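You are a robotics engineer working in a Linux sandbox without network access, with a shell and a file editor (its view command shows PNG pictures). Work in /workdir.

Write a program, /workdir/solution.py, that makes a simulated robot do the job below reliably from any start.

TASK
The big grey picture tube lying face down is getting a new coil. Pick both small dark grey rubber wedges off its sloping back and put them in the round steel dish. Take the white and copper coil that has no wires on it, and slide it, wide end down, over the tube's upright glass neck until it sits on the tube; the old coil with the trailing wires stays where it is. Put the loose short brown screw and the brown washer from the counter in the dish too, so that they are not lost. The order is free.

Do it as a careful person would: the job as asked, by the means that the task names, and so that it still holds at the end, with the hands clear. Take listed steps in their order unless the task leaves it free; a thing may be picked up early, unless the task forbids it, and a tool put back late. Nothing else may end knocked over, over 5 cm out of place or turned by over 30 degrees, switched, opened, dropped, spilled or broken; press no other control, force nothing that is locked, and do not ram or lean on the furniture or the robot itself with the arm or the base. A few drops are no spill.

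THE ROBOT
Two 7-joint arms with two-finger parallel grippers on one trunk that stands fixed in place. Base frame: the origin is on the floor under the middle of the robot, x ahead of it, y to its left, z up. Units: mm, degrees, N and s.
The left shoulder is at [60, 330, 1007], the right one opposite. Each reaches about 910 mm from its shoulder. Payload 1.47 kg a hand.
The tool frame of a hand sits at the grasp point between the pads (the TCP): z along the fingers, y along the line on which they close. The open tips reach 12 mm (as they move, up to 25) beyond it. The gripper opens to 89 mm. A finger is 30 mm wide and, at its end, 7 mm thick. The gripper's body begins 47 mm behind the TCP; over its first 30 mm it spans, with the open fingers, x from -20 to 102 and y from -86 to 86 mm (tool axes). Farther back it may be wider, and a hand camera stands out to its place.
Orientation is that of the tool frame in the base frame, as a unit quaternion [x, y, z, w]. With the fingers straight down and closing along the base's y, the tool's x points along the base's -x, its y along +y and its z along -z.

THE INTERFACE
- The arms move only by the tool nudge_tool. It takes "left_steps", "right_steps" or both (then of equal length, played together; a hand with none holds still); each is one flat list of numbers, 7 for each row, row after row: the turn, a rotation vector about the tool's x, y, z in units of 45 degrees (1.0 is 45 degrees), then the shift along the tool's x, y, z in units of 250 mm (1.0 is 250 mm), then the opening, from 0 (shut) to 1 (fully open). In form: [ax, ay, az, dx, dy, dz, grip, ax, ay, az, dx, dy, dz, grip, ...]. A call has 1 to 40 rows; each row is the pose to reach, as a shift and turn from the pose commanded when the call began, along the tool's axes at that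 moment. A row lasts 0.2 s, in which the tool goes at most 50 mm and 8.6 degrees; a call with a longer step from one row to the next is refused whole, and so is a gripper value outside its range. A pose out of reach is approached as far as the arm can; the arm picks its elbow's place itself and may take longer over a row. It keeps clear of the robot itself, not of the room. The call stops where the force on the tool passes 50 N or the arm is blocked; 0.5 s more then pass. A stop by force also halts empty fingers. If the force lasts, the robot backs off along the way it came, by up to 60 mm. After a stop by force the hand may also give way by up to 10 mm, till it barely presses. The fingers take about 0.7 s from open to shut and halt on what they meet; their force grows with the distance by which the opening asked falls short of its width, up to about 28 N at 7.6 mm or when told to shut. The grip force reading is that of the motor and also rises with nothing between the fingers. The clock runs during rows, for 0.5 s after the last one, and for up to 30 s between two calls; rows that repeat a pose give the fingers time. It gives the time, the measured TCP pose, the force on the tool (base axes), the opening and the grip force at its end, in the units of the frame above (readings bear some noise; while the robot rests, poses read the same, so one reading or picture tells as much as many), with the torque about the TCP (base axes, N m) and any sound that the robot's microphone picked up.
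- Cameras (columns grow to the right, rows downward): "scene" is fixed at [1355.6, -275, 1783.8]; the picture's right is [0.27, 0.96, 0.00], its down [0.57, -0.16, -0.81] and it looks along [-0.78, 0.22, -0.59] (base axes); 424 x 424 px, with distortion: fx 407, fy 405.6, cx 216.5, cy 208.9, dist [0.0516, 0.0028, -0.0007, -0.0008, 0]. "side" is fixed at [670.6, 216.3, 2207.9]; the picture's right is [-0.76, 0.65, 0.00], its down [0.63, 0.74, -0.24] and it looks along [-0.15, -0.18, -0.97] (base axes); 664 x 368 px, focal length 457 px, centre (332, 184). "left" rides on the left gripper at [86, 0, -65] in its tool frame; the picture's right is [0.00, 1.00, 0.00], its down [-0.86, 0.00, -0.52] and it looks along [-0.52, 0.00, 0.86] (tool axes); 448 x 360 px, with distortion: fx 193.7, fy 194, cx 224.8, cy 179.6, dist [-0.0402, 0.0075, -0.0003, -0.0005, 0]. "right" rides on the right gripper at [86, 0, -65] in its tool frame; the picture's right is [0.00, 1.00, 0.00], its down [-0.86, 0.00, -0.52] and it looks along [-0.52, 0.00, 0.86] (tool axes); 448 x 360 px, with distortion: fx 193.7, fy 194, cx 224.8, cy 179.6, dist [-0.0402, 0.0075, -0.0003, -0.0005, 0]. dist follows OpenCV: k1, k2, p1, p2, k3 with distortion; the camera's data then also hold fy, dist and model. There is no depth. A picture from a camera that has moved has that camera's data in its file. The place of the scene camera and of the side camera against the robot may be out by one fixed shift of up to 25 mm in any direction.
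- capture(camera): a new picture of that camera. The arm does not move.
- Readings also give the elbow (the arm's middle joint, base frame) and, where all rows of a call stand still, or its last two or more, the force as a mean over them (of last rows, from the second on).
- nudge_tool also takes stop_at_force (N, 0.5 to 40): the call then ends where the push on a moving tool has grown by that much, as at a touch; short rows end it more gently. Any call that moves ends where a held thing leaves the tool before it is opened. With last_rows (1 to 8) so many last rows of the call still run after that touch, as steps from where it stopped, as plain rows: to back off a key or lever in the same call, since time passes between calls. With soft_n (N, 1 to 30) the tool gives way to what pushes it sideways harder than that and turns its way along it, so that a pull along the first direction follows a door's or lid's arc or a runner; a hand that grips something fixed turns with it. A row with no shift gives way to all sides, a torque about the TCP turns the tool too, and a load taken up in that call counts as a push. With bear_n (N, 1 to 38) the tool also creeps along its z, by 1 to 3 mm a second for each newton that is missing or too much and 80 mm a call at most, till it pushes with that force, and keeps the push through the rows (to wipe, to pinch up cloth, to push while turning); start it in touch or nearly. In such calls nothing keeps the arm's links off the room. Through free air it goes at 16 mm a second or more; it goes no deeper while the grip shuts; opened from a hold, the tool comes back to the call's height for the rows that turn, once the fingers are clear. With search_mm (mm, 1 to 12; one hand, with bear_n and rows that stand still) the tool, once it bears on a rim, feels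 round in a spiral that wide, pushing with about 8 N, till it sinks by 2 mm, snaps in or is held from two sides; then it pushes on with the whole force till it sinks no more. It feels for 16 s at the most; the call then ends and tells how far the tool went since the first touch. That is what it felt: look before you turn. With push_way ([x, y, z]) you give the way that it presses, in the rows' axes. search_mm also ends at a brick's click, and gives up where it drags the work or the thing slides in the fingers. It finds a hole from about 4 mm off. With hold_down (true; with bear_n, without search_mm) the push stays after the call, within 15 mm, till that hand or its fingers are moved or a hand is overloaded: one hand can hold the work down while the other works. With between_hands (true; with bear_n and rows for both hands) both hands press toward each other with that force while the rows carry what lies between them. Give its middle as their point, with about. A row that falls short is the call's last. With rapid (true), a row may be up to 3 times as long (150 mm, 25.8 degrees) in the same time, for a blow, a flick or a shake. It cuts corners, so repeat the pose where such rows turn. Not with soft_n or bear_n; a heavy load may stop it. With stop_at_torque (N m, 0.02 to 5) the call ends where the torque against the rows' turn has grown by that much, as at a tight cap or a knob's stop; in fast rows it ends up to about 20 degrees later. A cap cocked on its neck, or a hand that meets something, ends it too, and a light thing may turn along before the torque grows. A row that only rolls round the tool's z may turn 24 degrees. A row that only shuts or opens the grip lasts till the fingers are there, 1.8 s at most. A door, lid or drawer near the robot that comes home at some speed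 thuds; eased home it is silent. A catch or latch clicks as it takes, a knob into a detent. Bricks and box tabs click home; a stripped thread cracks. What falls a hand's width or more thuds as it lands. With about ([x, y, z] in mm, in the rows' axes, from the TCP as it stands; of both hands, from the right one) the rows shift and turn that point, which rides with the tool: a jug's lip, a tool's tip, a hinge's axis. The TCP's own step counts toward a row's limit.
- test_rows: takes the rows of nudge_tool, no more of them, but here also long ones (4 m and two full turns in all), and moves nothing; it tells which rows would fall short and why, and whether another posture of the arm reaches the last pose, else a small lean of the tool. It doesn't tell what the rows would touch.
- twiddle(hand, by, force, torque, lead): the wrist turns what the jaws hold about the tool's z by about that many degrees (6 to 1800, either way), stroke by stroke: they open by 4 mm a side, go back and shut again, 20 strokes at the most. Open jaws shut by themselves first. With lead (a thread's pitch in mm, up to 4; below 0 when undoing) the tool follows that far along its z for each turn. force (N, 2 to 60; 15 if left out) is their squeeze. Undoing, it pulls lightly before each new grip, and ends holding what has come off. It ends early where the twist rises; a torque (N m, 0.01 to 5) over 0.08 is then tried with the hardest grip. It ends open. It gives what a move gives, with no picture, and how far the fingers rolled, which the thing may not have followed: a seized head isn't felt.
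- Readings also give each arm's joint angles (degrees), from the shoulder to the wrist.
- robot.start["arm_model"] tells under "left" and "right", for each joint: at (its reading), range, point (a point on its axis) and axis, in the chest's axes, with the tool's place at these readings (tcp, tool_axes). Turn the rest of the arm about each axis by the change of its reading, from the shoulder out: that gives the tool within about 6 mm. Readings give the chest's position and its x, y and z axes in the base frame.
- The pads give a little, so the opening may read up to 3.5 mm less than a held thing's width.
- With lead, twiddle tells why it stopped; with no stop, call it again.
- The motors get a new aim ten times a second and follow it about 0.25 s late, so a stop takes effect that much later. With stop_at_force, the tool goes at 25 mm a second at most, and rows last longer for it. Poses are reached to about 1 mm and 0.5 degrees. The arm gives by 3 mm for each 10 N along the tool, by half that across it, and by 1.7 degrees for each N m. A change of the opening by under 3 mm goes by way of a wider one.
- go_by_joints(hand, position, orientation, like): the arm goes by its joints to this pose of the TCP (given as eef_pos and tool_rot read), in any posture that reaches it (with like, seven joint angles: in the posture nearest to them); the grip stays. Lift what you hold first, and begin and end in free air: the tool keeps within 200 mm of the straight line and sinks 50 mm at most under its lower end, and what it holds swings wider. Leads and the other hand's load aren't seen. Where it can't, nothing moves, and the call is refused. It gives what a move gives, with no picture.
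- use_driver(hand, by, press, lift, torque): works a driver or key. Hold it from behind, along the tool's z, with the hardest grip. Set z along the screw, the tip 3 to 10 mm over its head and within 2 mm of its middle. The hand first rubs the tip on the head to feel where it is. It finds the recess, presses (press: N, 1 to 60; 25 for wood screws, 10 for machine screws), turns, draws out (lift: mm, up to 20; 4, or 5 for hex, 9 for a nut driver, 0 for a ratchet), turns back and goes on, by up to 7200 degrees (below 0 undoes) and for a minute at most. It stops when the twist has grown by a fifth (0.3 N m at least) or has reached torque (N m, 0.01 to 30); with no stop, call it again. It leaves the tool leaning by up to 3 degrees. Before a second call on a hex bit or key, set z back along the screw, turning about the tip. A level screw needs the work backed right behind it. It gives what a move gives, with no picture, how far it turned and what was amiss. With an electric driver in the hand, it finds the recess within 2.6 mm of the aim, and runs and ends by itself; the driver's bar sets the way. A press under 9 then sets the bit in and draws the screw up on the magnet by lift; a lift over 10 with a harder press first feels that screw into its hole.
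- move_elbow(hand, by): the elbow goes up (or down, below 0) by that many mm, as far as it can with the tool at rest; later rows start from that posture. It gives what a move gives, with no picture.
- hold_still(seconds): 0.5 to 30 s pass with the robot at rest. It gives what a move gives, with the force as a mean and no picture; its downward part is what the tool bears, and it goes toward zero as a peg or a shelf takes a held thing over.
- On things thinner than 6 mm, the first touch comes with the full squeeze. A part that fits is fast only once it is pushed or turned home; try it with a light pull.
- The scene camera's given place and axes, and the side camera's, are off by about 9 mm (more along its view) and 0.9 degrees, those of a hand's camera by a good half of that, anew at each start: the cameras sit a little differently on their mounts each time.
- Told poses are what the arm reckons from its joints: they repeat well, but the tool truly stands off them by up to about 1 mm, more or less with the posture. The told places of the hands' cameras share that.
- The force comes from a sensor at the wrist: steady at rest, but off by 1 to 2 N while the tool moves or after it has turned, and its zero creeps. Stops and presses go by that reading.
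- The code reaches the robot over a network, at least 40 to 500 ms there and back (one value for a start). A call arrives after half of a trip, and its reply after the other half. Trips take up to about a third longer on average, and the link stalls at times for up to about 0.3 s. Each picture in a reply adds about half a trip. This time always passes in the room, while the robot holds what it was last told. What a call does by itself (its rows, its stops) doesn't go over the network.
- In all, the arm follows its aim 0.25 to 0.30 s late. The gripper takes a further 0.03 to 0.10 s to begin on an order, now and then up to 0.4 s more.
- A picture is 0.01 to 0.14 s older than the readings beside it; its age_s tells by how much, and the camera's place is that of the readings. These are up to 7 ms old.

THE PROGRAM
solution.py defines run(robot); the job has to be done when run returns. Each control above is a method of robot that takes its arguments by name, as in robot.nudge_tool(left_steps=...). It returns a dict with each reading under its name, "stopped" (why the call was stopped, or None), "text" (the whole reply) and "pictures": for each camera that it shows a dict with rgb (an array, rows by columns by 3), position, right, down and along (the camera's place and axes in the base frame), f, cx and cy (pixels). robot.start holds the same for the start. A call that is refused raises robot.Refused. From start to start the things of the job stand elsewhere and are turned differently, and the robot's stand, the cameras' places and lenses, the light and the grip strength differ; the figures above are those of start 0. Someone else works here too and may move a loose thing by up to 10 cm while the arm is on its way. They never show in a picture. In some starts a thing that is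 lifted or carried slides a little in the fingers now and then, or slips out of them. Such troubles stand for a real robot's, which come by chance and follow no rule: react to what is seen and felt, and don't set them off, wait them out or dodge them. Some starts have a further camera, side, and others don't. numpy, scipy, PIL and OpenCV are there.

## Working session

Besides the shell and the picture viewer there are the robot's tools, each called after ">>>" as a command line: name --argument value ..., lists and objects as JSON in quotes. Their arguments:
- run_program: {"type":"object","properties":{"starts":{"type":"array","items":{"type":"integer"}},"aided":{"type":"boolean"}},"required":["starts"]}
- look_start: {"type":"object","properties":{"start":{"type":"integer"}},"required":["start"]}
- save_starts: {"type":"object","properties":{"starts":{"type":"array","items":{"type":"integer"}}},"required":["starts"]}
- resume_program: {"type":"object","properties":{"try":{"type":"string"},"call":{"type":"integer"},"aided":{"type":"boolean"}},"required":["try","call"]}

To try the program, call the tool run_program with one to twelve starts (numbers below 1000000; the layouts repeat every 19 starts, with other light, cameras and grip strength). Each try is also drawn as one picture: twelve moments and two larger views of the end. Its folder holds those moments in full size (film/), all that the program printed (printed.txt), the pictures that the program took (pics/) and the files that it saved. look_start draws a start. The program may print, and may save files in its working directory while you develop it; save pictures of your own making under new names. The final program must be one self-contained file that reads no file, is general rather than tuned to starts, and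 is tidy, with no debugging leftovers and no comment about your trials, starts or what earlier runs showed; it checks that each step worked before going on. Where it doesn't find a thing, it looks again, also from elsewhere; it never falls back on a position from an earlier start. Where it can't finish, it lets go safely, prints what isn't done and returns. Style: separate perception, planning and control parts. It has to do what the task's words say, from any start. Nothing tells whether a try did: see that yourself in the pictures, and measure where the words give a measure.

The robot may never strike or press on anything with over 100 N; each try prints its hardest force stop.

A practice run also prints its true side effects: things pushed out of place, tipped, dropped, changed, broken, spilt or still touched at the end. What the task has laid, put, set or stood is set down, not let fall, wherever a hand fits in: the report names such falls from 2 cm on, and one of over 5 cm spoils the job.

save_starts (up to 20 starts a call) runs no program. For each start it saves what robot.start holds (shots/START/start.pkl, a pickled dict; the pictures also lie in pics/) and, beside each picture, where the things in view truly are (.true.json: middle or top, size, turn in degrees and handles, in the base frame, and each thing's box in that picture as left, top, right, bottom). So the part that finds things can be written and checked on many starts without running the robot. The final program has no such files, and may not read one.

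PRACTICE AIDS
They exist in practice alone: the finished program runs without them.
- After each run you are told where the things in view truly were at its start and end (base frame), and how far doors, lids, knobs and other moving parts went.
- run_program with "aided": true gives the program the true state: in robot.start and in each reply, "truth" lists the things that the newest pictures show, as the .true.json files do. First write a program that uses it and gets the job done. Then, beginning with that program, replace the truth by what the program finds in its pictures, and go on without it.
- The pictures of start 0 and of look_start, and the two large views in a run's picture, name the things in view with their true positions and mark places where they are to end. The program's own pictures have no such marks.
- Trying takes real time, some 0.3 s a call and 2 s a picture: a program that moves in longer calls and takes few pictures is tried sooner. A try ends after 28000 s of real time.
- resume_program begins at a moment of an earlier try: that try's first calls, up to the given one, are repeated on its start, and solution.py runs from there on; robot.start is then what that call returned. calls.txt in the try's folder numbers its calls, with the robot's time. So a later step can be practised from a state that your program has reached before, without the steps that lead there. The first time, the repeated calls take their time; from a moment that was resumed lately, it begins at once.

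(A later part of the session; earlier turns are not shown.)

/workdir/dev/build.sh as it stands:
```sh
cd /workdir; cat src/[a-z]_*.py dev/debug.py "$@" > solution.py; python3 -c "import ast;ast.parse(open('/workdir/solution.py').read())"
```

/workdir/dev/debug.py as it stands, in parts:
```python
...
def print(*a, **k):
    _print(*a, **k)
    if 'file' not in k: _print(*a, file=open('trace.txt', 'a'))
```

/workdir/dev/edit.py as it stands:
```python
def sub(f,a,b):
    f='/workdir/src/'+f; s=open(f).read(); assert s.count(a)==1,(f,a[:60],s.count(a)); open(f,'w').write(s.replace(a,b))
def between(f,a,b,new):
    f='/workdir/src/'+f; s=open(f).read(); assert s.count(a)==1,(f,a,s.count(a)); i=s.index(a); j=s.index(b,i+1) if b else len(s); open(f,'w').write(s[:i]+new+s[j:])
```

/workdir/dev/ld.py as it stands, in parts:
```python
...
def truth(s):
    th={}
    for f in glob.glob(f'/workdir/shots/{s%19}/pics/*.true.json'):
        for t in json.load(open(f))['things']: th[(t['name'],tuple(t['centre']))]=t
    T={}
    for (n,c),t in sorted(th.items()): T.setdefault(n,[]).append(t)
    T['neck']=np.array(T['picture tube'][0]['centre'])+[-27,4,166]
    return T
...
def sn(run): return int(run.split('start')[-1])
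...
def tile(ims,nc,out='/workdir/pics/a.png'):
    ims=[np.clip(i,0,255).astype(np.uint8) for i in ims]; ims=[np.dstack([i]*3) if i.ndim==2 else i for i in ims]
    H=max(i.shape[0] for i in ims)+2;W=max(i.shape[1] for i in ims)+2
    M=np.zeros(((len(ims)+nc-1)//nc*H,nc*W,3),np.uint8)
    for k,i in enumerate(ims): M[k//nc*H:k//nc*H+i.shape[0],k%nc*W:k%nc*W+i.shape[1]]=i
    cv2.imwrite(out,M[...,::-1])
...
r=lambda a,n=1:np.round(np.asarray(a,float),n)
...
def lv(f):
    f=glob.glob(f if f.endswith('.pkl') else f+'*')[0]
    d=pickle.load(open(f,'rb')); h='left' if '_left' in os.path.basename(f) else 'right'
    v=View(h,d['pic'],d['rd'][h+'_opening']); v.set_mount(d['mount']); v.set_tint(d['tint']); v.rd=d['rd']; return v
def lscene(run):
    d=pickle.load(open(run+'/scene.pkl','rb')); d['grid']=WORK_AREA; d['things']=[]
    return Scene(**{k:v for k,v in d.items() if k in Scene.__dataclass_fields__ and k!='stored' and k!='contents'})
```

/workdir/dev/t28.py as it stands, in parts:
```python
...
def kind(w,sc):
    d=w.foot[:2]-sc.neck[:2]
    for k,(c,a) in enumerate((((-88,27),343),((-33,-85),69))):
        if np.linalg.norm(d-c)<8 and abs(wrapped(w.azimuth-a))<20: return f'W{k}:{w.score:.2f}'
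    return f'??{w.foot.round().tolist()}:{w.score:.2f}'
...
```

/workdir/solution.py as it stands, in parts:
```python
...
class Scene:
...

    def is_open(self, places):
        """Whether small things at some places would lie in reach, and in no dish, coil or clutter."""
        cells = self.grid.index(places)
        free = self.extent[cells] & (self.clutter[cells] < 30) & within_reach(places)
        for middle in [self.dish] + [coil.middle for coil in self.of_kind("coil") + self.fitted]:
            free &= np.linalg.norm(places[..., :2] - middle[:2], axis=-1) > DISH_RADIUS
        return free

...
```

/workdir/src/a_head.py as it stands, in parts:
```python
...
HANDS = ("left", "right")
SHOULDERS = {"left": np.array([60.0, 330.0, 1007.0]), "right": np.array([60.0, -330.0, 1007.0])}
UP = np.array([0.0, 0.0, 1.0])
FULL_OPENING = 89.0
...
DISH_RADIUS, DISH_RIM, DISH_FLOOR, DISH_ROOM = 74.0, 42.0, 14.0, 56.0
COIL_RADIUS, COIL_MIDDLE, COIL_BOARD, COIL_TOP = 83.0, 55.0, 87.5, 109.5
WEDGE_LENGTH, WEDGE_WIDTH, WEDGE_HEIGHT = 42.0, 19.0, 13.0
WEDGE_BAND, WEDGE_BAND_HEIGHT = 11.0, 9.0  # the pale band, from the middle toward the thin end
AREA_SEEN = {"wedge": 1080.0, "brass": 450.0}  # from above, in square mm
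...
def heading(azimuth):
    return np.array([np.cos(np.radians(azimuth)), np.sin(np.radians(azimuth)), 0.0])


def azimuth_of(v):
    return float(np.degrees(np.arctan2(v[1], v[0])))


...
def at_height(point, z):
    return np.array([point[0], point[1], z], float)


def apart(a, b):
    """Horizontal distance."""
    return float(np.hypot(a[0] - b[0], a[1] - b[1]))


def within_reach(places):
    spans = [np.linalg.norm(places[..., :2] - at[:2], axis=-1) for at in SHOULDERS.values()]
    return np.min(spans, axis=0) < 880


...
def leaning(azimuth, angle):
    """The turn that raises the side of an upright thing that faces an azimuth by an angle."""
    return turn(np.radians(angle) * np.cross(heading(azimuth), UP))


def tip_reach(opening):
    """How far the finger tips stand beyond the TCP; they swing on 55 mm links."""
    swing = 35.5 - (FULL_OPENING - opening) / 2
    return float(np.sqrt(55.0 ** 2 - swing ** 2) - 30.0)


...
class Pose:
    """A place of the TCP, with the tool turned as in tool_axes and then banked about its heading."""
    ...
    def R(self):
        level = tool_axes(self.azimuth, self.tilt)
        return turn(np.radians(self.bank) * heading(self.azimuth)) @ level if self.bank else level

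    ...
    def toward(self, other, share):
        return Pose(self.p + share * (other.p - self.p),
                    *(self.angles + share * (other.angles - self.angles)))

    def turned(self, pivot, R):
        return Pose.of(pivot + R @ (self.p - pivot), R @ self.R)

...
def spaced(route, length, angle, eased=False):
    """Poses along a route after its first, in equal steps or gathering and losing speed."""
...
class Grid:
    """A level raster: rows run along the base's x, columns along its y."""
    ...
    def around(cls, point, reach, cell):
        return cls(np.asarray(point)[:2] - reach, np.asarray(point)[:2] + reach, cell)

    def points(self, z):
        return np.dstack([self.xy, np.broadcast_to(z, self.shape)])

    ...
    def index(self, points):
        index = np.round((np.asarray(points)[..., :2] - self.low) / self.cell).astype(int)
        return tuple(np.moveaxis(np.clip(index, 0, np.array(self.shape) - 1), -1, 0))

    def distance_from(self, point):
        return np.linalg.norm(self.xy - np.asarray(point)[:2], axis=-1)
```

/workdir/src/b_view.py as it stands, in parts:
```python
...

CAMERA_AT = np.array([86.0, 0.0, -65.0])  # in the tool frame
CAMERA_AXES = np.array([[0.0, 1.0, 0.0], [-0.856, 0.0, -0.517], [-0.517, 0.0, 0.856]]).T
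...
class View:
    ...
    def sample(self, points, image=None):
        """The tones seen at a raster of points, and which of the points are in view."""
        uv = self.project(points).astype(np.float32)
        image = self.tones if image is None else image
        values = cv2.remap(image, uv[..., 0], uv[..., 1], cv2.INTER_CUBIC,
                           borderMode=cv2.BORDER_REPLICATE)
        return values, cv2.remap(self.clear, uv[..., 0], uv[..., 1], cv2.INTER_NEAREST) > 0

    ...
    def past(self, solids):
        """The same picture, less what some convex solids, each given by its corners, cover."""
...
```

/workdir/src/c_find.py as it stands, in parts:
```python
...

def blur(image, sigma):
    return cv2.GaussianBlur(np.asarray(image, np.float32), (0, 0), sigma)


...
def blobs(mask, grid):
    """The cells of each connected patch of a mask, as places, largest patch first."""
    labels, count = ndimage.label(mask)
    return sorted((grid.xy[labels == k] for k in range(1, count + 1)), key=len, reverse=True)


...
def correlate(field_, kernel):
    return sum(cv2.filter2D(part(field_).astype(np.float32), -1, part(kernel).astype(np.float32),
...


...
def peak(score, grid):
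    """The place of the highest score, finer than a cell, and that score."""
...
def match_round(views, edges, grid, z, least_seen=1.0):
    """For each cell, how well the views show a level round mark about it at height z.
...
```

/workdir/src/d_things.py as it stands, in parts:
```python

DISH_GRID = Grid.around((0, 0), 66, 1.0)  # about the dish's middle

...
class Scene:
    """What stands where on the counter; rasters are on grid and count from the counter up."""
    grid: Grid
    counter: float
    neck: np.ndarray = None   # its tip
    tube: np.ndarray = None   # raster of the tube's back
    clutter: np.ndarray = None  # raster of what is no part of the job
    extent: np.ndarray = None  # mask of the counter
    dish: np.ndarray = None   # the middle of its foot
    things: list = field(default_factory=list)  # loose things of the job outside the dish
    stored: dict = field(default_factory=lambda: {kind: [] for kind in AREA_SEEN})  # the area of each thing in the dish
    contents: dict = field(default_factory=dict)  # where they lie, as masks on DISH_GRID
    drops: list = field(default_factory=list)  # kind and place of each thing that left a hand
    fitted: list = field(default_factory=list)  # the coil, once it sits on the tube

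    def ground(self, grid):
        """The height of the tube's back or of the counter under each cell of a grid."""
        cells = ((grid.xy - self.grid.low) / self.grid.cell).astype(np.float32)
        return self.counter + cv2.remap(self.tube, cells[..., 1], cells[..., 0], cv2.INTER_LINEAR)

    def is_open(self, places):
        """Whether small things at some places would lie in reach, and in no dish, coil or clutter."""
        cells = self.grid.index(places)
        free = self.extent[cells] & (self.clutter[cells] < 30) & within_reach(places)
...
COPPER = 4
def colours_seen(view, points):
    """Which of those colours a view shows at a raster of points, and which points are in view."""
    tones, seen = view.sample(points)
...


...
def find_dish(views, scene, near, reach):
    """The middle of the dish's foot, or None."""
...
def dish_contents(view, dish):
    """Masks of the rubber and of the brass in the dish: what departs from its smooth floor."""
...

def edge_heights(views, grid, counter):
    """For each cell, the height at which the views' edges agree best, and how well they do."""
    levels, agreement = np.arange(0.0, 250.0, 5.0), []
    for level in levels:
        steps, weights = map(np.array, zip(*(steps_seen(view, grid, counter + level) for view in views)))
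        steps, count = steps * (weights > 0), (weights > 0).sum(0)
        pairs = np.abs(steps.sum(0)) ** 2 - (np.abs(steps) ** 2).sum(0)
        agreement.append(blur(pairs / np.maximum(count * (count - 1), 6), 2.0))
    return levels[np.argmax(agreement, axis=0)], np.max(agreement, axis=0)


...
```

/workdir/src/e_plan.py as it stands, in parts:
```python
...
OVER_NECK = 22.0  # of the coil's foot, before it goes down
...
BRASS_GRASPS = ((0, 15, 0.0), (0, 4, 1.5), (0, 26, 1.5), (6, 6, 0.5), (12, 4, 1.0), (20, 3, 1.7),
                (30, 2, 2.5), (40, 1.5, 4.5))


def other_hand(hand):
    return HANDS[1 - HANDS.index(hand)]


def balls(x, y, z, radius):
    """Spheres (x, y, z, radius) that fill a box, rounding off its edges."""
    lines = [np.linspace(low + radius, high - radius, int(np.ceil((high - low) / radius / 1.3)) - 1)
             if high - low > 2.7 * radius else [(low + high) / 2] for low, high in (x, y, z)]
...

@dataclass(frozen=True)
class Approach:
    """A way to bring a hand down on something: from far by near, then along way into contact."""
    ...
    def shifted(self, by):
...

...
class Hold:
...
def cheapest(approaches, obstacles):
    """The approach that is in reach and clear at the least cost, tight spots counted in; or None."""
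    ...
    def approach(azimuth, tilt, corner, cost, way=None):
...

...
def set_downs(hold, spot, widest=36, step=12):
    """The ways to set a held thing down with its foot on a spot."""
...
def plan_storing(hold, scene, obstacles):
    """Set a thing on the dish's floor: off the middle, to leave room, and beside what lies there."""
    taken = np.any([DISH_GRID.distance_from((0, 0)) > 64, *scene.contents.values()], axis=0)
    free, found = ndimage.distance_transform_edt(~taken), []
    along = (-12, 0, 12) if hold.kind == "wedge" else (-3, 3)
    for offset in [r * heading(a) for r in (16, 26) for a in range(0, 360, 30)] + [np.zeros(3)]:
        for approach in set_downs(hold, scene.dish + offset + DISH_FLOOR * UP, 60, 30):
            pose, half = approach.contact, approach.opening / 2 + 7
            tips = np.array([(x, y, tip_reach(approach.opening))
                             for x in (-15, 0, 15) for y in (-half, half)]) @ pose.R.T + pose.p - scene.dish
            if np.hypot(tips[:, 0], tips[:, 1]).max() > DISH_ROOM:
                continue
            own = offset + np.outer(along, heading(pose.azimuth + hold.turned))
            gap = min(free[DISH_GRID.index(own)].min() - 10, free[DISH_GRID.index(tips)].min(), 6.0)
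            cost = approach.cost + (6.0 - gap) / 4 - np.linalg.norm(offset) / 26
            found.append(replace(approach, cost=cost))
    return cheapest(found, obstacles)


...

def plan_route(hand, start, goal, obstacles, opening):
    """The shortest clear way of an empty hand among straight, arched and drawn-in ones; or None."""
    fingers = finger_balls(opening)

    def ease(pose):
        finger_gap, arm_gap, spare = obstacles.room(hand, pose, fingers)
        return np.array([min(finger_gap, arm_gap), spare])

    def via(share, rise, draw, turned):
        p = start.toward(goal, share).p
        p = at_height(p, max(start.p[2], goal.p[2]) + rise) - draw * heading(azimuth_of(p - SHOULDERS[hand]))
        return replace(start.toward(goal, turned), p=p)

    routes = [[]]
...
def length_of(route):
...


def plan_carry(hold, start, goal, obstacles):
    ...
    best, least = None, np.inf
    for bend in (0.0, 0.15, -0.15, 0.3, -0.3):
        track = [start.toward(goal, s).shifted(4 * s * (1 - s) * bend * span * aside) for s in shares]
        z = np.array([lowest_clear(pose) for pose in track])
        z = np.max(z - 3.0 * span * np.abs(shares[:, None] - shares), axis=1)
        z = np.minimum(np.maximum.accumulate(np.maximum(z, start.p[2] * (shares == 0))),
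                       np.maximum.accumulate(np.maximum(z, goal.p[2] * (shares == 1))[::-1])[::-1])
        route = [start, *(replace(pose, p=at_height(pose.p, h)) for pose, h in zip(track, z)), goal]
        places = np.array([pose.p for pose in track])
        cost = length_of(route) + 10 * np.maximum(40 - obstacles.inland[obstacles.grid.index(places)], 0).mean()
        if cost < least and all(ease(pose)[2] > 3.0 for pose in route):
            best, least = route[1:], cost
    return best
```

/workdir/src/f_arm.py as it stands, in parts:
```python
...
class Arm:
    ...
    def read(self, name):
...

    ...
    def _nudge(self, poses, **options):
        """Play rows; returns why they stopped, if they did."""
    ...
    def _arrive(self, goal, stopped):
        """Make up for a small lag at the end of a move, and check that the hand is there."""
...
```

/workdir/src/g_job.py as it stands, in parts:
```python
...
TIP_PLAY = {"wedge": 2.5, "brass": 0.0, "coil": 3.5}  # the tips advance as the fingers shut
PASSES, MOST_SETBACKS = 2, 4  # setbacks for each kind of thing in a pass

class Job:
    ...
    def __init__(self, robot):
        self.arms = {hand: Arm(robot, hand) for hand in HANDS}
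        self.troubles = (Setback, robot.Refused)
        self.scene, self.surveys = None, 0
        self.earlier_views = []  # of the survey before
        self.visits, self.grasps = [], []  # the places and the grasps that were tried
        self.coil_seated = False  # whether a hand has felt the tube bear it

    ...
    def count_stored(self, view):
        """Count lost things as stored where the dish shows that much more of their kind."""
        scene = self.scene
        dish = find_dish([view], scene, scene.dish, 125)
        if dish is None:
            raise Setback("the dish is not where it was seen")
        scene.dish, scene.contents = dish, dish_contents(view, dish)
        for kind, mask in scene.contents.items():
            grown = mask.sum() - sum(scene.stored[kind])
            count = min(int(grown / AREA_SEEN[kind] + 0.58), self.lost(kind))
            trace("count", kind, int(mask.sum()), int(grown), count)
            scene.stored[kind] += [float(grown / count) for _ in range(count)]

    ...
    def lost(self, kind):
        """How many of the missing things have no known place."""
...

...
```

```bash
cd /workdir && cat > dev/t49.py <<'E'
exec(open('/workdir/dev/ld.py').read())
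def trace(*a): pass
import re
num=r'-?\d+\.?\d*'
for run in sorted(glob.glob('/workdir/runs/043_*')+glob.glob('/workdir/runs/042_*')+glob.glob('/workdir/runs/033_*')):
    L=open(run+'/trace.txt').read().split('\n'); T=truth(sn(run)); w=np.array(T['tube washer'][0]['centre'][:2]); done=False
    for i,l in enumerate(L):
        if l.startswith('held') and not done:
            j=i-1
            while not L[j].startswith('   '): j-=1
            v=[float(x) for x in re.findall(num,L[j])[:5]]
            pose=Pose(np.array(v[:3]),v[3],v[4]); corner=pose.p+pose.R@(-15,0,tip_reach(46.))
            if apart(corner,w)<22 and corner[2]<910:
                done=True; g=[x for x in L[:i] if x.startswith('grasp')][-1]
                if v[4]>3: print(run[-11:],'tilt',v[4],'az',v[3],'behind',r((w-corner[:2])@heading(v[3])[:2]),'aside',r((w-corner[:2])@heading(v[3]+90)[:2]),'z',r(corner[2]),l)
run='/workdir/runs/043_start59'; sc=lscene(run); ims=[]
for k in (11,15,24,33,42):
    v=lv(glob.glob(run+f'/snap{k:02d}_*')[0]); d=find_dish([v],sc,sc.dish,125); m=dish_contents(v,d)
    c,s=v.sample(DISH_GRID.points(DISH_FLOOR+2.0)+d,v.rgb.astype(np.float32)); c=cv2.resize(c*(0.4+0.6*s[...,None]),None,fx=2,fy=2)
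    ims.append((c,cv2.resize(np.uint8(np.dstack([m['brass'],m['wedge'],0*s])*255),None,fx=2,fy=2),cv2.resize(v.rgb,(266,214))))
tile([i[k] for k in range(3) for i in ims],5)
E
python3 dev/t49.py
```

```text
033_start46 tilt 6.0 az 0.0 behind 6.3 aside 0.2 z 900.4 held 26.0
033_start51 tilt 6.0 az 18.0 behind 5.5 aside 0.6 z 900.0 held 25.9
033_start52 tilt 30.0 az -33.0 behind 0.5 aside 0.6 z 899.9 held 25.5
033_start53 tilt 30.0 az -49.0 behind 1.0 aside -0.7 z 900.4 held 25.6
042_start58 tilt 30.0 az -115.0 behind 0.9 aside 0.6 z 900.6 held 25.5
042_start65 tilt 6.0 az 0.0 behind 2.0 aside 0.2 z 901.4 held 26.0
043_start53 tilt 40.0 az -54.0 behind 4.3 aside -0.5 z 900.1 held 0.0
043_start57 tilt 40.0 az -52.0 behind 2.2 aside -1.3 z 900.3 held 25.5
043_start58 tilt 40.0 az -37.0 behind 1.7 aside 0.7 z 900.3 held 25.5
043_start59 tilt 40.0 az -47.0 behind 1.0 aside 1.8 z 900.0 held 25.9
043_start60 tilt 40.0 az -7.0 behind 0.5 aside 0.9 z 899.6 held 25.5
043_start64 tilt 40.0 az -9.0 behind 2.8 aside 1.6 z 900.4 held 25.6
```

View /workdir/pics/a.png

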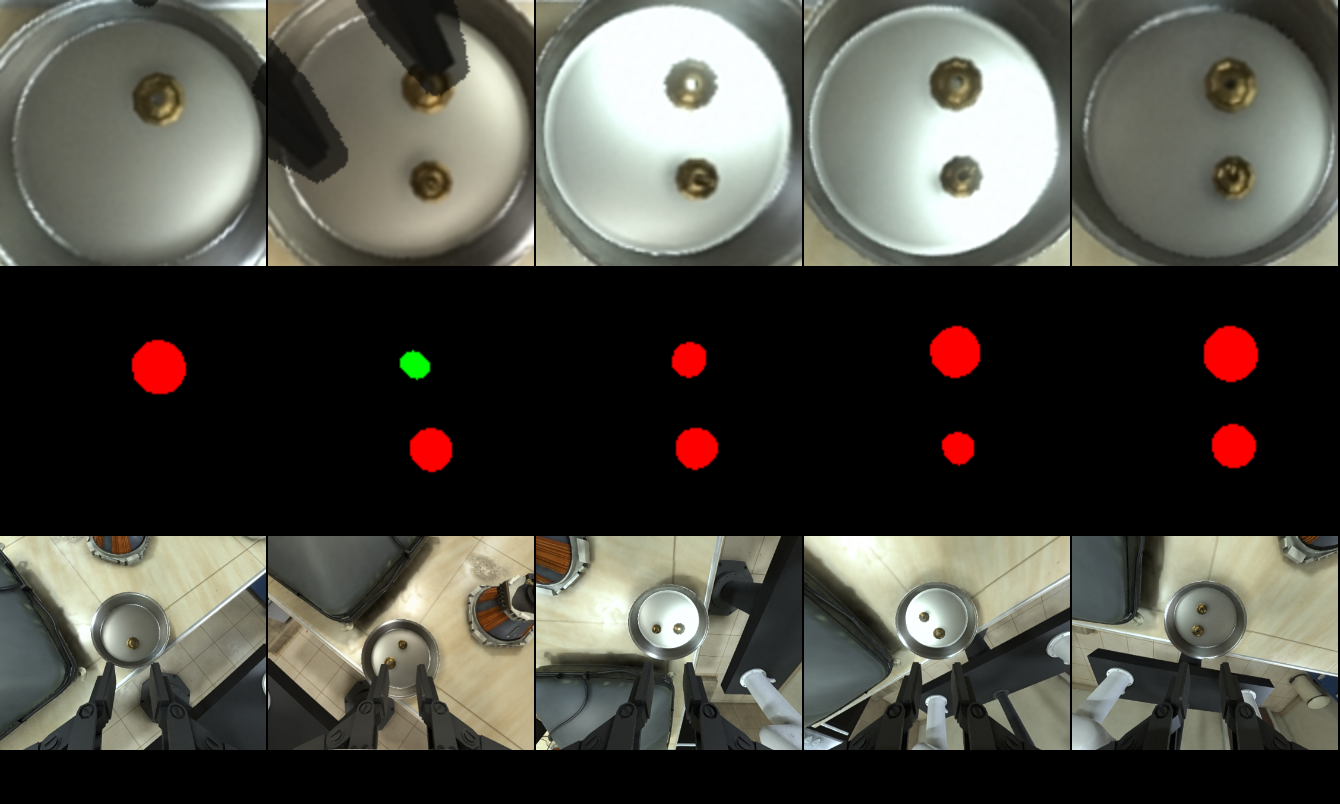

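```bash
cd /workdir && python3 - <<'E'
exec(open('dev/edit.py').read())
sub('e_plan.py','(30, 2, 2.5), (40, 1.5, 4.5))','(30, 1.5, 2.5), (40, -0.5, 4.5))')
sub('g_job.py','''        """Count lost things as stored where the dish shows that much more of their kind."""''',
'''        """Count lost things as stored where the dish shows more patches, or more area, of their kind."""''')
sub('g_job.py','''            count = min(int(grown / AREA_SEEN[kind] + 0.58), self.lost(kind))
''','''            patches = sum(len(cells) > 0.42 * AREA_SEEN[kind] for cells in blobs(mask, DISH_GRID))
            count = max(int(grown / AREA_SEEN[kind] + 0.58), patches - len(scene.stored[kind]))
            count = min(count, self.lost(kind))
''')
E
cat > dev/t50.py <<'E'
exec(open('/workdir/dev/ld.py').read())
def trace(*a): pass
import re
bad=0;n=0
for run in sorted(glob.glob('/workdir/runs/04[23]_*')+glob.glob('/workdir/runs/03[23]_*')):
    sc=lscene(run); L=open(run+'/trace.txt').read().split('\n'); st={'wedge':0,'brass':0}; row=[]
    for i,l in enumerate(L):
        if l.startswith('snap'): k=int(l.split()[1])
        if l.startswith('dish'): dd=np.array([float(x) for x in re.findall(r'-?\d+\.?\d*',l)[:2]]+[sc.counter])
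        if l.startswith('count wedge'):
            st['wedge']+=max(int(l.split()[-1]),0); st['brass']+=max(int(L[i+1].split()[-1]),0)
            v=lv(glob.glob(run+f'/snap{k:02d}_*')[0]); m=dish_contents(v,dd)
            p={kd:sum(len(c)>0.42*AREA_SEEN[kd] for c in blobs(mm,DISH_GRID)) for kd,mm in m.items()}; n+=1
            if any(p[kd]>st[kd] for kd in p): print(run[-11:],k,'stored',st,'patches',p,{kd:[len(c) for c in blobs(mm,DISH_GRID)] for kd,mm in m.items()})
print(n)
E
python3 dev/t50.py
```

```text
043_start59 24 stored {'wedge': 0, 'brass': 1} patches {'wedge': 0, 'brass': 2} {'wedge': [], 'brass': [342, 241]}
043_start59 33 stored {'wedge': 0, 'brass': 1} patches {'wedge': 0, 'brass': 2} {'wedge': [], 'brass': [502, 201]}
168
```

```bash
cd /workdir && cat > dev/final.py <<'E'
"""Build the final solution.py from src/, without the trace lines."""
import ast, glob, re, sys, collections
text = ''.join(open(f).read() for f in sorted(glob.glob('/workdir/src/[a-g]_*.py')))
text = re.sub(r'\n\ndef trace\(\*what\):\n.*\n', '', text)
text = ''.join(l for l in text.splitlines(True) if not l.lstrip().startswith('trace('))
assert 'trace' not in text and 'open(' not in text.replace('is_open(', '')
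tree = ast.parse(text)
out = sys.argv[1] if len(sys.argv) > 1 else '/workdir/solution.py'
open(out, 'w').write(text)
for n, l in enumerate(text.split('\n'), 1):
    if len(l) > 105 or l != l.rstrip(): print('long', n, len(l), l.strip()[:150])
words = collections.Counter(re.findall(r'[A-Za-z_]\w*', text))
for node in ast.walk(tree):
    name = getattr(node, 'name', None) or (node.id if isinstance(node, ast.Name) and isinstance(node.ctx, ast.Store) else None)
    if name and words[name] < 2: print('unused', name, node.lineno)
    if isinstance(node, ast.FunctionDef):
        loads = {n.id for n in ast.walk(node) if isinstance(n, ast.Name) and isinstance(n.ctx, ast.Load)}
        stores = {n.id for n in ast.walk(node) if isinstance(n, ast.Name) and isinstance(n.ctx, ast.Store)} | {a.arg for a in node.args.args}
        if stores - loads - {'_', 'self'}: print('unused local', node.name, stores - loads - {'_', 'self'})
print(len(text.split('\n')), 'lines; triple blank:', '\n\n\n\n' in text)
E
python3 dev/final.py /tmp/final.py
```

```text
long 291 112 mask = self.past([(np.array(corners) - CAMERA_AT) @ to_base.T + self.told_p for corners in parts]).clear
long 474 106 score += weight * match / (np.maximum(correlate(seen, ring), least_seen) if least_seen < 1 else 1)
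long 484 108 place, score = peak(match_round(views, edges, grid, z) * (grid.distance_from(centre) < reach), grid)
long 524 120 stored: dict = field(default_factory=lambda: {kind: [] for kind in AREA_SEEN})  # the area of each thing in the dish
long 580 112 allowed = (grid.distance_from(near) < reach) & (scene.ground(grid) == scene.counter) & within_reach(grid.xy)
long 615 106 """A function that tells how badly a coil (middle, azimuth, slope) explains the colours at a place."""
long 646 112 copper = sum(seen & (colours == COPPER) for colours, seen in (colours_seen(view, points) for view in views))
long 946 113 cells = [cv2.distanceTransform(np.uint8(heights < level - 3.5), cv2.DIST_L2, 5) for level in self.LEVELS]
long 1106 119 return [[pose.turned(thing.foot - np.sign(angle) * to_end, leaning(pose.azimuth, angle)).shifted(6.0 * UP), lifted]
long 1147 108 for x in (-15, 0, 15) for y in (-half, half)]) @ pose.R.T + pose.p - scene.dish
long 1167 106 over = [replace(approach, stand_off=0.0) for approach in set_downs(hold, scene.neck + OVER_NECK * UP)]
long 1227 109 p = at_height(p, max(start.p[2], goal.p[2]) + rise) - draw * heading(azimuth_of(p - SHOULDERS[hand]))
long 1282 112 cost = length_of(route) + 10 * np.maximum(40 - obstacles.inland[obstacles.grid.index(places)], 0).mean()
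long 1352 112 stopped = self._nudge([pose for leg in legs for pose in spaced(leg, step, 7.5, eased=True) + [leg[-1]]])
long 1370 106 self._nudge([self.pose] * 3, bear_n=force, search_mm=width, push_way=(-UP @ self.pose.R).tolist())
long 1374 106 self.reply = self.robot.nudge_tool(**{f"{self.hand}_steps": [0.0] * 6 + [opening / FULL_OPENING]})
unused numpy 12
unused WEDGE_HEIGHT 26
1845 lines; triple blank: False
```

```bash
cd /workdir && python3 - <<'E'
exec(open('dev/edit.py').read())
sub('a_head.py','WEDGE_LENGTH, WEDGE_WIDTH, WEDGE_HEIGHT = 42.0, 19.0, 13.0','WEDGE_LENGTH, WEDGE_WIDTH = 42.0, 19.0')
sub('b_view.py','''        mask = self.past([(np.array(corners) - CAMERA_AT) @ to_base.T + self.told_p for corners in parts]).clear
        self.clear = (ndimage.distance_transform_edt(mask) > margin).astype(np.uint8)
''','''        solids = [(np.array(corners) - CAMERA_AT) @ to_base.T + self.told_p for corners in parts]
        self.clear = (ndimage.distance_transform_edt(self.past(solids).clear) > margin).astype(np.uint8)
''')
sub('b_view.py','''CAMERA_AT = np.array''','''# ---- the hand cameras ----

CAMERA_AT = np.array''')
sub('c_find.py','''def blur(image, sigma):''','''# ---- pictures laid on level rasters ----

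def blur(image, sigma):''')
sub('c_find.py','''        score += weight * match / (np.maximum(correlate(seen, ring), least_seen) if least_seen < 1 else 1)
''','''        share_seen = np.maximum(correlate(seen, ring), least_seen) if least_seen < 1 else 1.0
        score += weight * match / share_seen
''')
sub('c_find.py','''        place, score = peak(match_round(views, edges, grid, z) * (grid.distance_from(centre) < reach), grid)
''','''        scores = match_round(views, edges, grid, z) * (grid.distance_from(centre) < reach)
        place, score = peak(scores, grid)
''')
sub('d_things.py','''DISH_GRID = Grid.around((0, 0), 66, 1.0)''','''# ---- the things on the counter ----

DISH_GRID = Grid.around((0, 0), 66, 1.0)''')
between('d_things.py','    grid: Grid\n    counter: float','    def ground(self, grid):','''    grid: Grid
    counter: float
    neck: np.ndarray            # its tip
    tube: np.ndarray            # raster of the tube's back
    clutter: np.ndarray = None  # raster of what is no part of the job
    extent: np.ndarray = None   # mask of the counter
    dish: np.ndarray = None     # the middle of its foot
    things: list = field(default_factory=list)    # loose things of the job outside the dish
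    fitted: list = field(default_factory=list)    # the coil, once it sits on the tube
    drops: list = field(default_factory=list)     # kind and place of each thing that left a hand
    contents: dict = field(default_factory=dict)  # by kind, what is in the dish, as masks on DISH_GRID
    stored: dict = field(default_factory=lambda: {kind: [] for kind in AREA_SEEN})  # each one's area

''')
sub('d_things.py','''    allowed = (grid.distance_from(near) < reach) & (scene.ground(grid) == scene.counter) & within_reach(grid.xy)
''','''    allowed = (grid.distance_from(near) < reach) & (scene.ground(grid) == scene.counter)
    allowed &= within_reach(grid.xy)
''')
sub('d_things.py','''"""A function that tells how badly a coil (middle, azimuth, slope) explains the colours at a place."""''',
'''"""A function that tells how badly a coil (middle, azimuth, slope) explains a place's colours."""''')
sub('d_things.py','''    copper = sum(seen & (colours == COPPER) for colours, seen in (colours_seen(view, points) for view in views))
''','''    sights = [colours_seen(view, points) for view in views]
    copper = sum(seen & (colours == COPPER) for colours, seen in sights)
''')
sub('d_things.py','''def edge_heights(views, grid, counter):''','''# ---- the clutter, to keep clear of ----

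def edge_heights(views, grid, counter):''')
sub('e_plan.py','''        cells = [cv2.distanceTransform(np.uint8(heights < level - 3.5), cv2.DIST_L2, 5) for level in self.LEVELS]
''','''        cells = [cv2.distanceTransform(np.uint8(heights < level - 3.5), cv2.DIST_L2, 5)
                 for level in self.LEVELS]
''')
sub('e_plan.py','''    return [[pose.turned(thing.foot - np.sign(angle) * to_end, leaning(pose.azimuth, angle)).shifted(6.0 * UP), lifted]
            for angle in (12.0, -12.0, 20.0)]
''','''    tipped = [pose.turned(thing.foot - np.sign(angle) * to_end, leaning(pose.azimuth, angle))
              for angle in (12.0, -12.0, 20.0)]
    return [[peeled.shifted(6.0 * UP), lifted] for peeled in tipped]
''')
sub('e_plan.py','''            tips = np.array([(x, y, tip_reach(approach.opening))
                             for x in (-15, 0, 15) for y in (-half, half)]) @ pose.R.T + pose.p - scene.dish
''','''            tips = [(x, y, tip_reach(approach.opening)) for x in (-15, 0, 15) for y in (-half, half)]
            tips = np.array(tips) @ pose.R.T + pose.p - scene.dish
''')
sub('e_plan.py','''    over = [replace(approach, stand_off=0.0) for approach in set_downs(hold, scene.neck + OVER_NECK * UP)]
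    return cheapest(over, obstacles)
''','''    over = set_downs(hold, scene.neck + OVER_NECK * UP)
    return cheapest([replace(approach, stand_off=0.0) for approach in over], obstacles)
''')
sub('e_plan.py','''        p = start.toward(goal, share).p
        p = at_height(p, max(start.p[2], goal.p[2]) + rise) - draw * heading(azimuth_of(p - SHOULDERS[hand]))
        return replace(start.toward(goal, turned), p=p)
''','''        p = at_height(start.toward(goal, share).p, max(start.p[2], goal.p[2]) + rise)
        return replace(start.toward(goal, turned), p=p - draw * heading(azimuth_of(p - SHOULDERS[hand])))
''')
sub('e_plan.py','''        places = np.array([pose.p for pose in track])
        cost = length_of(route) + 10 * np.maximum(40 - obstacles.inland[obstacles.grid.index(places)], 0).mean()
''','''        inland = obstacles.inland[obstacles.grid.index([pose.p for pose in track])]
        cost = length_of(route) + 10 * np.maximum(40 - inland, 0).mean()
''')
sub('e_plan.py','''def other_hand(hand):
    return HANDS[1 - HANDS.index(hand)]


def balls(''','''def other_hand(hand):
    return HANDS[1 - HANDS.index(hand)]


# ---- room for the arm ----

def balls(''')
sub('e_plan.py','''@dataclass(frozen=True)
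class Approach:''','''# ---- grasps and set-downs ----

@dataclass(frozen=True)
class Approach:''')
sub('e_plan.py','''def plan_route(hand,''','''# ---- ways through the air ----

def plan_route(hand,''')
sub('f_arm.py','''        stopped = self._nudge([pose for leg in legs for pose in spaced(leg, step, 7.5, eased=True) + [leg[-1]]])
        self._arrive(route[-1], stopped)
''','''        rows = [pose for leg in legs for pose in spaced(leg, step, 7.5, eased=True) + [leg[-1]]]
        self._arrive(route[-1], self._nudge(rows))
''')
sub('f_arm.py','''        self._nudge([self.pose] * 3, bear_n=force, search_mm=width, push_way=(-UP @ self.pose.R).tolist())
''','''        down = -UP @ self.pose.R
        self._nudge([self.pose] * 3, bear_n=force, search_mm=width, push_way=down.tolist())
''')
sub('f_arm.py','''        self.reply = self.robot.nudge_tool(**{f"{self.hand}_steps": [0.0] * 6 + [opening / FULL_OPENING]})
''','''        row = [0.0] * 6 + [opening / FULL_OPENING]
        self.reply = self.robot.nudge_tool(**{f"{self.hand}_steps": row})
''')
sub('g_job.py','''        self.troubles = (Setback, robot.Refused)
''','''        self.troubles = (Setback, robot.Refused, *FAILED_FITS)
''')
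sub('g_job.py','''PASSES, MOST_SETBACKS''','''FAILED_FITS = (IndexError, ValueError, cv2.error)  # from pictures that show too little to work on
PASSES, MOST_SETBACKS''')
E
python3 dev/final.py /tmp/final.py; sed -n '/^def poses/,$p' /tmp/final.py
```

```text
unused numpy 12
1867 lines; triple blank: False
def poses(*rows):
    return [Pose(np.array(row[:3], float), *row[3:]) for row in rows]


PARKED = dict(zip(HANDS, poses((360, 400, 1350, 0, 45), (360, -400, 1350, 0, 45))))
LOOKOUTS = [  # high over the counter; surveys take these sets in turn, later ones a little aside
    {"left": poses((400, 330, 1330, 0, 45), (480, 110, 1330, 35, 48),
                   (540, 300, 1330, 0, 25), (460, 480, 1330, -40, 55)),
     "right": poses((400, -330, 1330, 0, 45), (520, -110, 1320, -35, 42),
                    (620, -260, 1290, 5, 28), (470, -480, 1300, 45, 55))},
    {"left": poses((430, 220, 1330, 20, 48), (480, 40, 1320, -25, 40),
                   (560, 180, 1330, -5, 30), (520, 420, 1340, -15, 35)),
     "right": poses((430, -420, 1300, 15, 38), (580, -380, 1280, -10, 30),
                    (540, -130, 1300, 5, 25), (470, -160, 1320, 40, 48))}]
WORK_AREA = Grid((380, -750), (1100, 700), 3.0)
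TIP_PLAY = {"wedge": 2.5, "brass": 0.0, "coil": 3.5}  # the tips advance as the fingers shut
FAILED_FITS = (IndexError, ValueError, cv2.error)  # from pictures that show too little to work on
PASSES, MOST_SETBACKS = 2, 4  # setbacks for each kind of thing in a pass


class Job:
    """The steps of the work, their order, and what to do when one fails."""

    def __init__(self, robot):
        self.arms = {hand: Arm(robot, hand) for hand in HANDS}
        self.troubles = (Setback, robot.Refused, *FAILED_FITS)
        self.scene, self.surveys = None, 0
        self.earlier_views = []  # of the survey before
        self.visits, self.grasps = [], []  # the places and the grasps that were tried
        self.coil_seated = False  # whether a hand has felt the tube bear it

    # ---- looking ----

    def survey(self):
        """Look over the counter with both hands and find all that is still to be moved."""
        views, aside = [], (0.0, 35.0, -35.0)[self.surveys // len(LOOKOUTS) % 3] * heading(90)
        for arm in self.arms.values():
            self.park(arm)
        for hand, arm in self.arms.items():
            arm.grip(0.0)
            for pose in LOOKOUTS[self.surveys % len(LOOKOUTS)][hand]:
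                arm.glide([pose.shifted(aside)], 48.0)
                views.append(arm.look())
            arm.glide([PARKED[hand]], 48.0)
        self.surveys += 1
        scene = self.scene or self.set_up(views)
        middle, scene.things = (650.0, -100.0), []
        on_neck = find_fitted_coil(views, scene) if self.grasps else []
        scene.fitted = on_neck if self.coil_seated else []
        scene.things = [] if scene.fitted else on_neck or find_coil(views, scene, middle, 750)
        dish = find_dish(views, scene, middle, 480)
        if dish is None:
            raise Setback("the dish is not in sight")
        scene.dish = dish
        if not scene.fitted and not scene.things:
            scene.things = fit_coil(views, scene)
        map_counter(views + self.earlier_views, scene)
        self.scene, self.earlier_views = scene, views
        self.note_lost(views, middle, 580)
        for place in [scene.dish] + [place for _, place in scene.drops[-2:]]:
            if any(self.lost(kind) for kind in AREA_SEEN):
                self.look_closely(place)

    def set_up(self, views):
        """Calibrate the cameras on the first views, and find the counter and the tube."""
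        for view in views:
            view.set_mount(np.zeros(6))
        mounts, features = calibrate(views)
        counter = counter_height(features)
        for hand, arm in self.arms.items():
            own = [view for view in views if view.hand == hand]
            arm.mount, arm.tint = mounts[hand], counter_tint(own, WORK_AREA.points(counter))
            for view in own:
                view.set_tint(arm.tint)
        tube = find_tube(views, WORK_AREA, counter)
        if tube is None:
            raise Setback("the tube's neck is not in sight")
        return Scene(WORK_AREA, tube[0][2] - NECK_HEIGHT, *tube)

    def note_lost(self, views, near, reach):
        """Note the places of lost small things that some views show."""
        things = self.scene.things
        for kind in filter(self.lost, AREA_SEEN):
            things += [seen for seen in FINDERS[kind](views, self.scene, near, reach)
                       if all(apart(seen.foot, thing.foot) > 15 for thing in things)][:self.lost(kind)]

    def look_closely(self, place):
        """Look for lost things at and round a place, from another side after each survey."""
        approach = plan_close_look(self.scene, place, (0.0, 50.0, -50.0)[self.surveys % 3])
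        if approach:
            arm = self.arms[approach.hand]
            self.go_to(arm, approach)
            view = arm.look()
            if self.grasps and place is self.scene.dish:
                self.count_stored(view)
            self.note_lost([view], place, 200)

    def count_stored(self, view):
        """Count lost things as stored where the dish shows more patches, or more area, of their kind."""
        scene = self.scene
        dish = find_dish([view], scene, scene.dish, 125)
        if dish is None:
            raise Setback("the dish is not where it was seen")
        scene.dish, scene.contents = dish, dish_contents(view, dish)
        for kind, mask in scene.contents.items():
            grown = mask.sum() - sum(scene.stored[kind])
            patches = sum(len(cells) > 0.42 * AREA_SEEN[kind] for cells in blobs(mask, DISH_GRID))
            count = max(int(grown / AREA_SEEN[kind] + 0.58), patches - len(scene.stored[kind]))
            count = min(count, self.lost(kind))
            scene.stored[kind] += [float(grown / count) for _ in range(count)]

    def find_again(self, arm, thing):
        """Correct a thing's place from a close look; returns the shift, and whether it was moved."""
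        others = [other for other in self.scene.of_kind(thing.kind) if other is not thing]
        found = (find_fallen_coil(arm.look(), thing) if thing.fallen or self.scene.on_neck(thing) else
                 FINDERS[thing.kind]([arm.look()], self.scene, thing.foot, 125))
        found = [seen for seen in found if all(apart(seen.foot, other.foot) > 12 for other in others)]
        if not found:
            raise Setback(f"the {NAMES[thing.kind]} is not where it was seen")
        seen = min(found, key=lambda seen: apart(seen.foot, thing.foot))
        shift, turned = seen.foot - thing.foot, wrapped(seen.azimuth - thing.azimuth)
        thing.foot, thing.azimuth, thing.slope = seen.foot, seen.azimuth, seen.slope
        return shift, np.linalg.norm(shift) > 7 or abs(turned) > 10

    def find_collar(self, arm, view):
        """Measure how the coil lies in the hand; returns the middle of its collar's top."""
        pose = arm.pose
        expected = pose.p + pose.R @ arm.hold.foot + COIL_TOP * UP
        top, score = fit_round([view], COLLAR, expected, 12, 7.5, 0.5)
        if score < 0.4:
            raise Setback("the coil's collar is not in sight between the fingers")
        arm.hold = replace(arm.hold, foot=(top - COIL_TOP * UP - pose.p) @ pose.R)
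        return top

    # ---- getting about ----

    def travel(self, arm, goal):
        """Take an empty hand to a pose; from a tight spot it rises first."""
        obstacles = Obstacles(self.scene)
        for rise in (0.0, 60.0, 120.0):
            start = arm.pose.shifted(rise * UP)
            route = plan_route(arm.hand, start, goal, obstacles, arm.opening)
            if route:
                arm.glide([start] * (rise > 0) + route, 45.0)
                return
        raise Setback(f"the {arm.hand} hand has no clear way")

    def go_to(self, arm, approach):
        """Take an empty hand to the far pose of an approach, with the other one out of the way."""
        self.park(self.arms[other_hand(arm.hand)])
        arm.grip(approach.opening)
        self.travel(arm, approach.far)

    def carry(self, arm, goal):
        route = plan_carry(arm.hold, arm.pose, goal, Obstacles(self.scene))
        if route is None:
            raise Setback(f"there is no clear way for the {NAMES[arm.hold.kind]}")
        arm.glide(route, 25.0, flowing=True)

    def back_out(self, arm):
        route, arm.way_out = arm.way_out, []
        if route:
            arm.glide(route, 20.0)

    def park(self, arm):
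        self.back_out(arm)
        if self.scene is None:
            arm.glide([PARKED[arm.hand]])
        elif arm.pose.steps_to(PARKED[arm.hand], 10, 5) > 1:
            self.travel(arm, PARKED[arm.hand])

    def touch_down(self, arm, approach, early, late):
        """Go on from near until a touch, which has to come about where it is expected."""
        for _ in range(2):
            touched = arm.feel(approach.contact.shifted((late + 3) * approach.way))
            beyond = (arm.pose.p - approach.contact.p) @ approach.way
            if beyond > -3.0:
                break
        if not touched:
            raise Setback("nothing was felt where a touch was expected")
        if not -early < beyond < late:
            raise Setback(f"the touch came {beyond:+.0f} mm from where it was expected")

    # ---- taking ----

    def aim_at(self, thing):
        """Bring an open hand near a thing, looking again until it is where the grasp expects it.

        If it twice shows from the far pose but not from the near one, the far look has to do.
        """
        tried, unseen_before = list(self.grasps), False
        for _ in range(5):
            grasp = plan_taking(thing, self.scene, tried)
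            if grasp is None:
                raise Setback(f"no hand can get at the {NAMES[thing.kind]}")
            arm = self.arms[grasp.hand]
            self.grasps.append(grasp)
            self.go_to(arm, grasp)
            if not arm.reaches([grasp.near, grasp.contact]):
                tried.append(grasp)
                continue
            shift, moved = self.find_again(arm, thing)
            if moved:
                continue
            grasp = grasp.shifted(shift)
            arm.way_out = [grasp.far]
            arm.creep(grasp.near)
            try:
                shift, moved = self.find_again(arm, thing)
            except Setback:
                shift, moved, unseen_before = np.zeros(3), not unseen_before, True
            if not moved:
                return arm, grasp.shifted(shift)
            self.back_out(arm)
        raise Setback(f"the {NAMES[thing.kind]} does not stay in reach")

    def take(self, thing):
        arm, grasp = self.aim_at(thing)
        arm.glide([grasp.near])
        arm.way_out = [grasp.near, grasp.far]
        play = -TIP_PLAY[thing.kind] * grasp.way * (not thing.fallen)
        if thing.fallen:  # it gives way to a touch
            arm.feel(grasp.contact)
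        else:
            self.touch_down(arm, grasp, early=8.0, late=10.0)
        if play.any():
            arm.glide([arm.pose.shifted(play)])
        arm.grip(0.0)
        least, most = HELD_WIDTH[thing.kind]
        if not least < arm.opening < most:
            arm.grip(grasp.opening)
            raise Setback(f"the fingers did not close on the {NAMES[thing.kind]}")
        arm.hold = Hold.of(arm.hand, thing, grasp.contact.shifted(play), arm.opening)
        self.scene.things = [other for other in self.scene.things if other is not thing]
        if all(arm.feel(*lift, force=25.0) for lift in plan_lifts(thing, arm.pose, self.scene)):
            arm.hold = None
            arm.grip(grasp.opening)
            raise Setback(f"the {NAMES[thing.kind]} does not come loose")
        arm.way_out = []
        if thing.fallen:
            self.set_upright(arm)
        elif thing.kind == "coil":
            self.find_collar(arm, arm.look())

    def set_upright(self, arm):
        """Turn a fallen coil upright and stand it on the counter, to be gripped anew."""
        route = plan_righting(arm.hold, arm.pose, Obstacles(self.scene))
        if route is None:
            raise Setback("there is no room to turn the coil upright")
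        arm.glide(route, 20.0, flowing=True)
        self.find_collar(arm, arm.look())
        can_seat = plan_seating(arm.hold, self.scene, Obstacles(self.scene))
        self.stand(arm, arm.hand if can_seat else other_hand(arm.hand), early=30.0)

    # ---- setting down ----

    def deliver(self, arm):
        """Bring the held thing to its place, or else to where the other hand can take it over."""
        approach = plan_delivery(arm.hold, self.scene, Obstacles(self.scene))
        if approach is None:
            self.stand(arm, other_hand(arm.hand))
        elif arm.hold.kind == "coil":
            self.seat(arm, approach)
        else:
            self.store(arm, approach)

    def let_go(self, arm, way_out):
        """Open the hand on a thing that stands and draw back; tells where the thing stands."""
        hold, pose = arm.hold, arm.pose
        arm.way_out = way_out
        arm.release()
        self.back_out(arm)
        return Thing(hold.kind, pose.p + pose.R @ hold.foot, wrapped(pose.azimuth + hold.turned))

    def stand(self, arm, taker, early=12.0):
        """Stand the held thing on a free spot of the counter, for a given hand to take."""
        self.back_out(arm)
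        approach = plan_standing(arm.hold, self.scene, Obstacles(self.scene), taker, arm.pose.p)
        if approach is None:
            raise Setback(f"there is no free spot for the {NAMES[arm.hold.kind]}")
        self.carry(arm, approach.near)
        arm.way_out = [approach.near]
        self.touch_down(arm, approach, early, late=12.0)
        thing = self.let_go(arm, [approach.near, approach.far])
        self.scene.things.append(replace(thing, foot=at_height(thing.foot, self.scene.counter)))

    def store(self, arm, approach):
        """Set the held thing on the dish's floor and see that it lies there."""
        scene, kind = self.scene, arm.hold.kind
        self.carry(arm, approach.near)
        dish = find_dish([arm.look()], scene, scene.dish, 125)
        if dish is None or apart(dish, scene.dish) > 8:
            arm.glide([approach.far], 20.0)
            dish = find_dish([arm.look()], scene, scene.dish, 125)
        if dish is None:
            raise Setback("the dish is not where it was seen")
        shift, scene.dish = dish - scene.dish, dish
        if np.linalg.norm(shift) > 8:
            raise Replan("the dish has been moved")
        approach = approach.shifted(shift / 2)
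        arm.glide([approach.near], 20.0)
        arm.way_out = [approach.near]
        self.touch_down(arm, approach, early=22.0, late=8.0)
        self.let_go(arm, [approach.near, approach.far])
        missing = self.missing(kind)
        self.count_stored(arm.look())
        if self.missing(kind) == missing:
            raise Setback(f"the {NAMES[kind]} is not to be seen in the dish")

    def centre_on_neck(self, arm, within):
        """With the neck's tip under the collar, shift until it is seen in its middle."""
        for _ in range(5):
            view = arm.look()
            top = self.find_collar(arm, view)
            tip, score = fit_round([view], NECK_TIP, self.scene.neck, 10, 0, 0.4)
            if score < 0.45 or apart(tip, top) < within:
                return
            arm.glide([arm.pose.shifted(at_height(tip - top, 0.0))])

    def seat(self, arm, approach):
        """Slide the coil down the neck, and let go only once the tube bears it."""
        neck = self.scene.neck

        def depth():
            pose = arm.pose
            return neck[2] - COIL_TOP - (pose.p + pose.R @ arm.hold.foot)[2]

        def at_depth(wanted):
            return arm.pose.shifted((depth() - wanted) * UP)

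        def sink():
            return arm.feel(at_depth(SEATED_DEPTH + 14.0), force=5.0)

        self.carry(arm, approach.contact)
        arm.glide([arm.pose.shifted(at_height(neck - self.find_collar(arm, arm.look()), 0.0))])
        arm.way_out = [arm.pose]
        for attempt in range(4):
            for stage, within in ((-34.0, 1.5), (-8.0, 0.45)):
                arm.feel(at_depth(stage), force=6.0, step=10.0)
                self.centre_on_neck(arm, within)
            touched = sink()
            if touched and depth() < SEATED_DEPTH - 8.0:
                if attempt > 0:
                    arm.search(width=4.0, force=6.0)
                touched = sink()
            if touched and abs(depth() - SEATED_DEPTH) < 8.0:
                break
            arm.glide([at_depth(-36.0)], 10.0)
        else:
            raise Setback("the coil does not slide down the neck")
        self.coil_seated = True
        self.let_go(arm, [arm.pose.shifted(-90.0 * arm.pose.R[:, 2])])
        self.scene.fitted = find_fitted_coil([arm.look()], self.scene)
        if not self.scene.fitted:
            raise Setback("the coil is not to be seen on the tube")

    def lower(self, arm):
        """As a last resort, lower the held thing onto what lies under it and let go there."""
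        start = arm.pose
        arm.feel(replace(start, p=at_height(start.p, self.scene.counter)), step=6.0)
        self.let_go(arm, [start, start.shifted(-60.0 * start.R[:, 2])])

    # ---- the whole ----

    def missing(self, kind):
        """How many things of a kind are not in their place yet."""
        if self.scene is None:
            return WANTED[kind]
        return WANTED[kind] - len(self.scene.fitted if kind == "coil" else self.scene.stored[kind])

    def lost(self, kind):
        """How many of the missing things have no known place."""
        return self.missing(kind) - len(self.scene.of_kind(kind))

    def holding(self):
        return next((arm for arm in self.arms.values() if arm.hold), None)

    def advance(self, kind):
        """Do the next step for one kind of thing."""
        if self.holding():
            self.deliver(self.holding())
        elif self.scene.of_kind(kind):
            thing = min(self.scene.of_kind(kind),
                        key=lambda thing: sum(apart(place, thing.foot) < 30 for place in self.visits))
            self.visits.append(thing.foot)
            self.take(thing)
        else:
            raise Setback(f"no {NAMES[kind]} is in sight")

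    def empty_hands(self):
        """Stand a held thing on the counter, or failing that on what lies under it."""
        for step in (lambda arm: self.stand(arm, arm.hand),) * 2 + (self.lower,):
            if self.holding():
                self.attempt(step, self.holding())

    def attempt(self, step, *arguments):
        """Do a step; returns what went wrong, if anything did."""
        try:
            step(*arguments)
        except self.troubles as trouble:
            print(f"Setback: {trouble}.")
            if isinstance(trouble, Slip):
                self.scene.drops.append(trouble.drop)
            return trouble
        return None

    def refresh(self):
        self.empty_hands()
        self.survey()

    def work(self):
        """Go through the kinds in order; after a setback, put the load down and look anew."""
        for hand, arm in self.arms.items():
            self.attempt(arm.unfold, PARKED[hand])
        stale = True
        for kind in list(WANTED) * PASSES:
            setbacks = 0
            while self.missing(kind) and setbacks < MOST_SETBACKS:
                trouble = self.attempt(self.refresh) if stale else self.attempt(self.advance, kind)
                stale = trouble is not None and not isinstance(trouble, Replan)
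                setbacks += trouble is not None

    def finish(self):
        """Leave the hands empty and clear, and tell how far the job has come."""
        self.empty_hands()
        for arm in self.arms.values():
            self.attempt(self.park, arm)
        undone = [f"{self.missing(kind)} x {NAMES[kind]}" for kind in WANTED if self.missing(kind)]
        print("Not in place: " + ", ".join(undone) + "." if undone else
              "Done: the coil sits on the tube; the wedges, the screw and the washer are in the dish.")


def run(robot):
    job = Job(robot)
    try:
        job.work()
    finally:
        job.finish()
```

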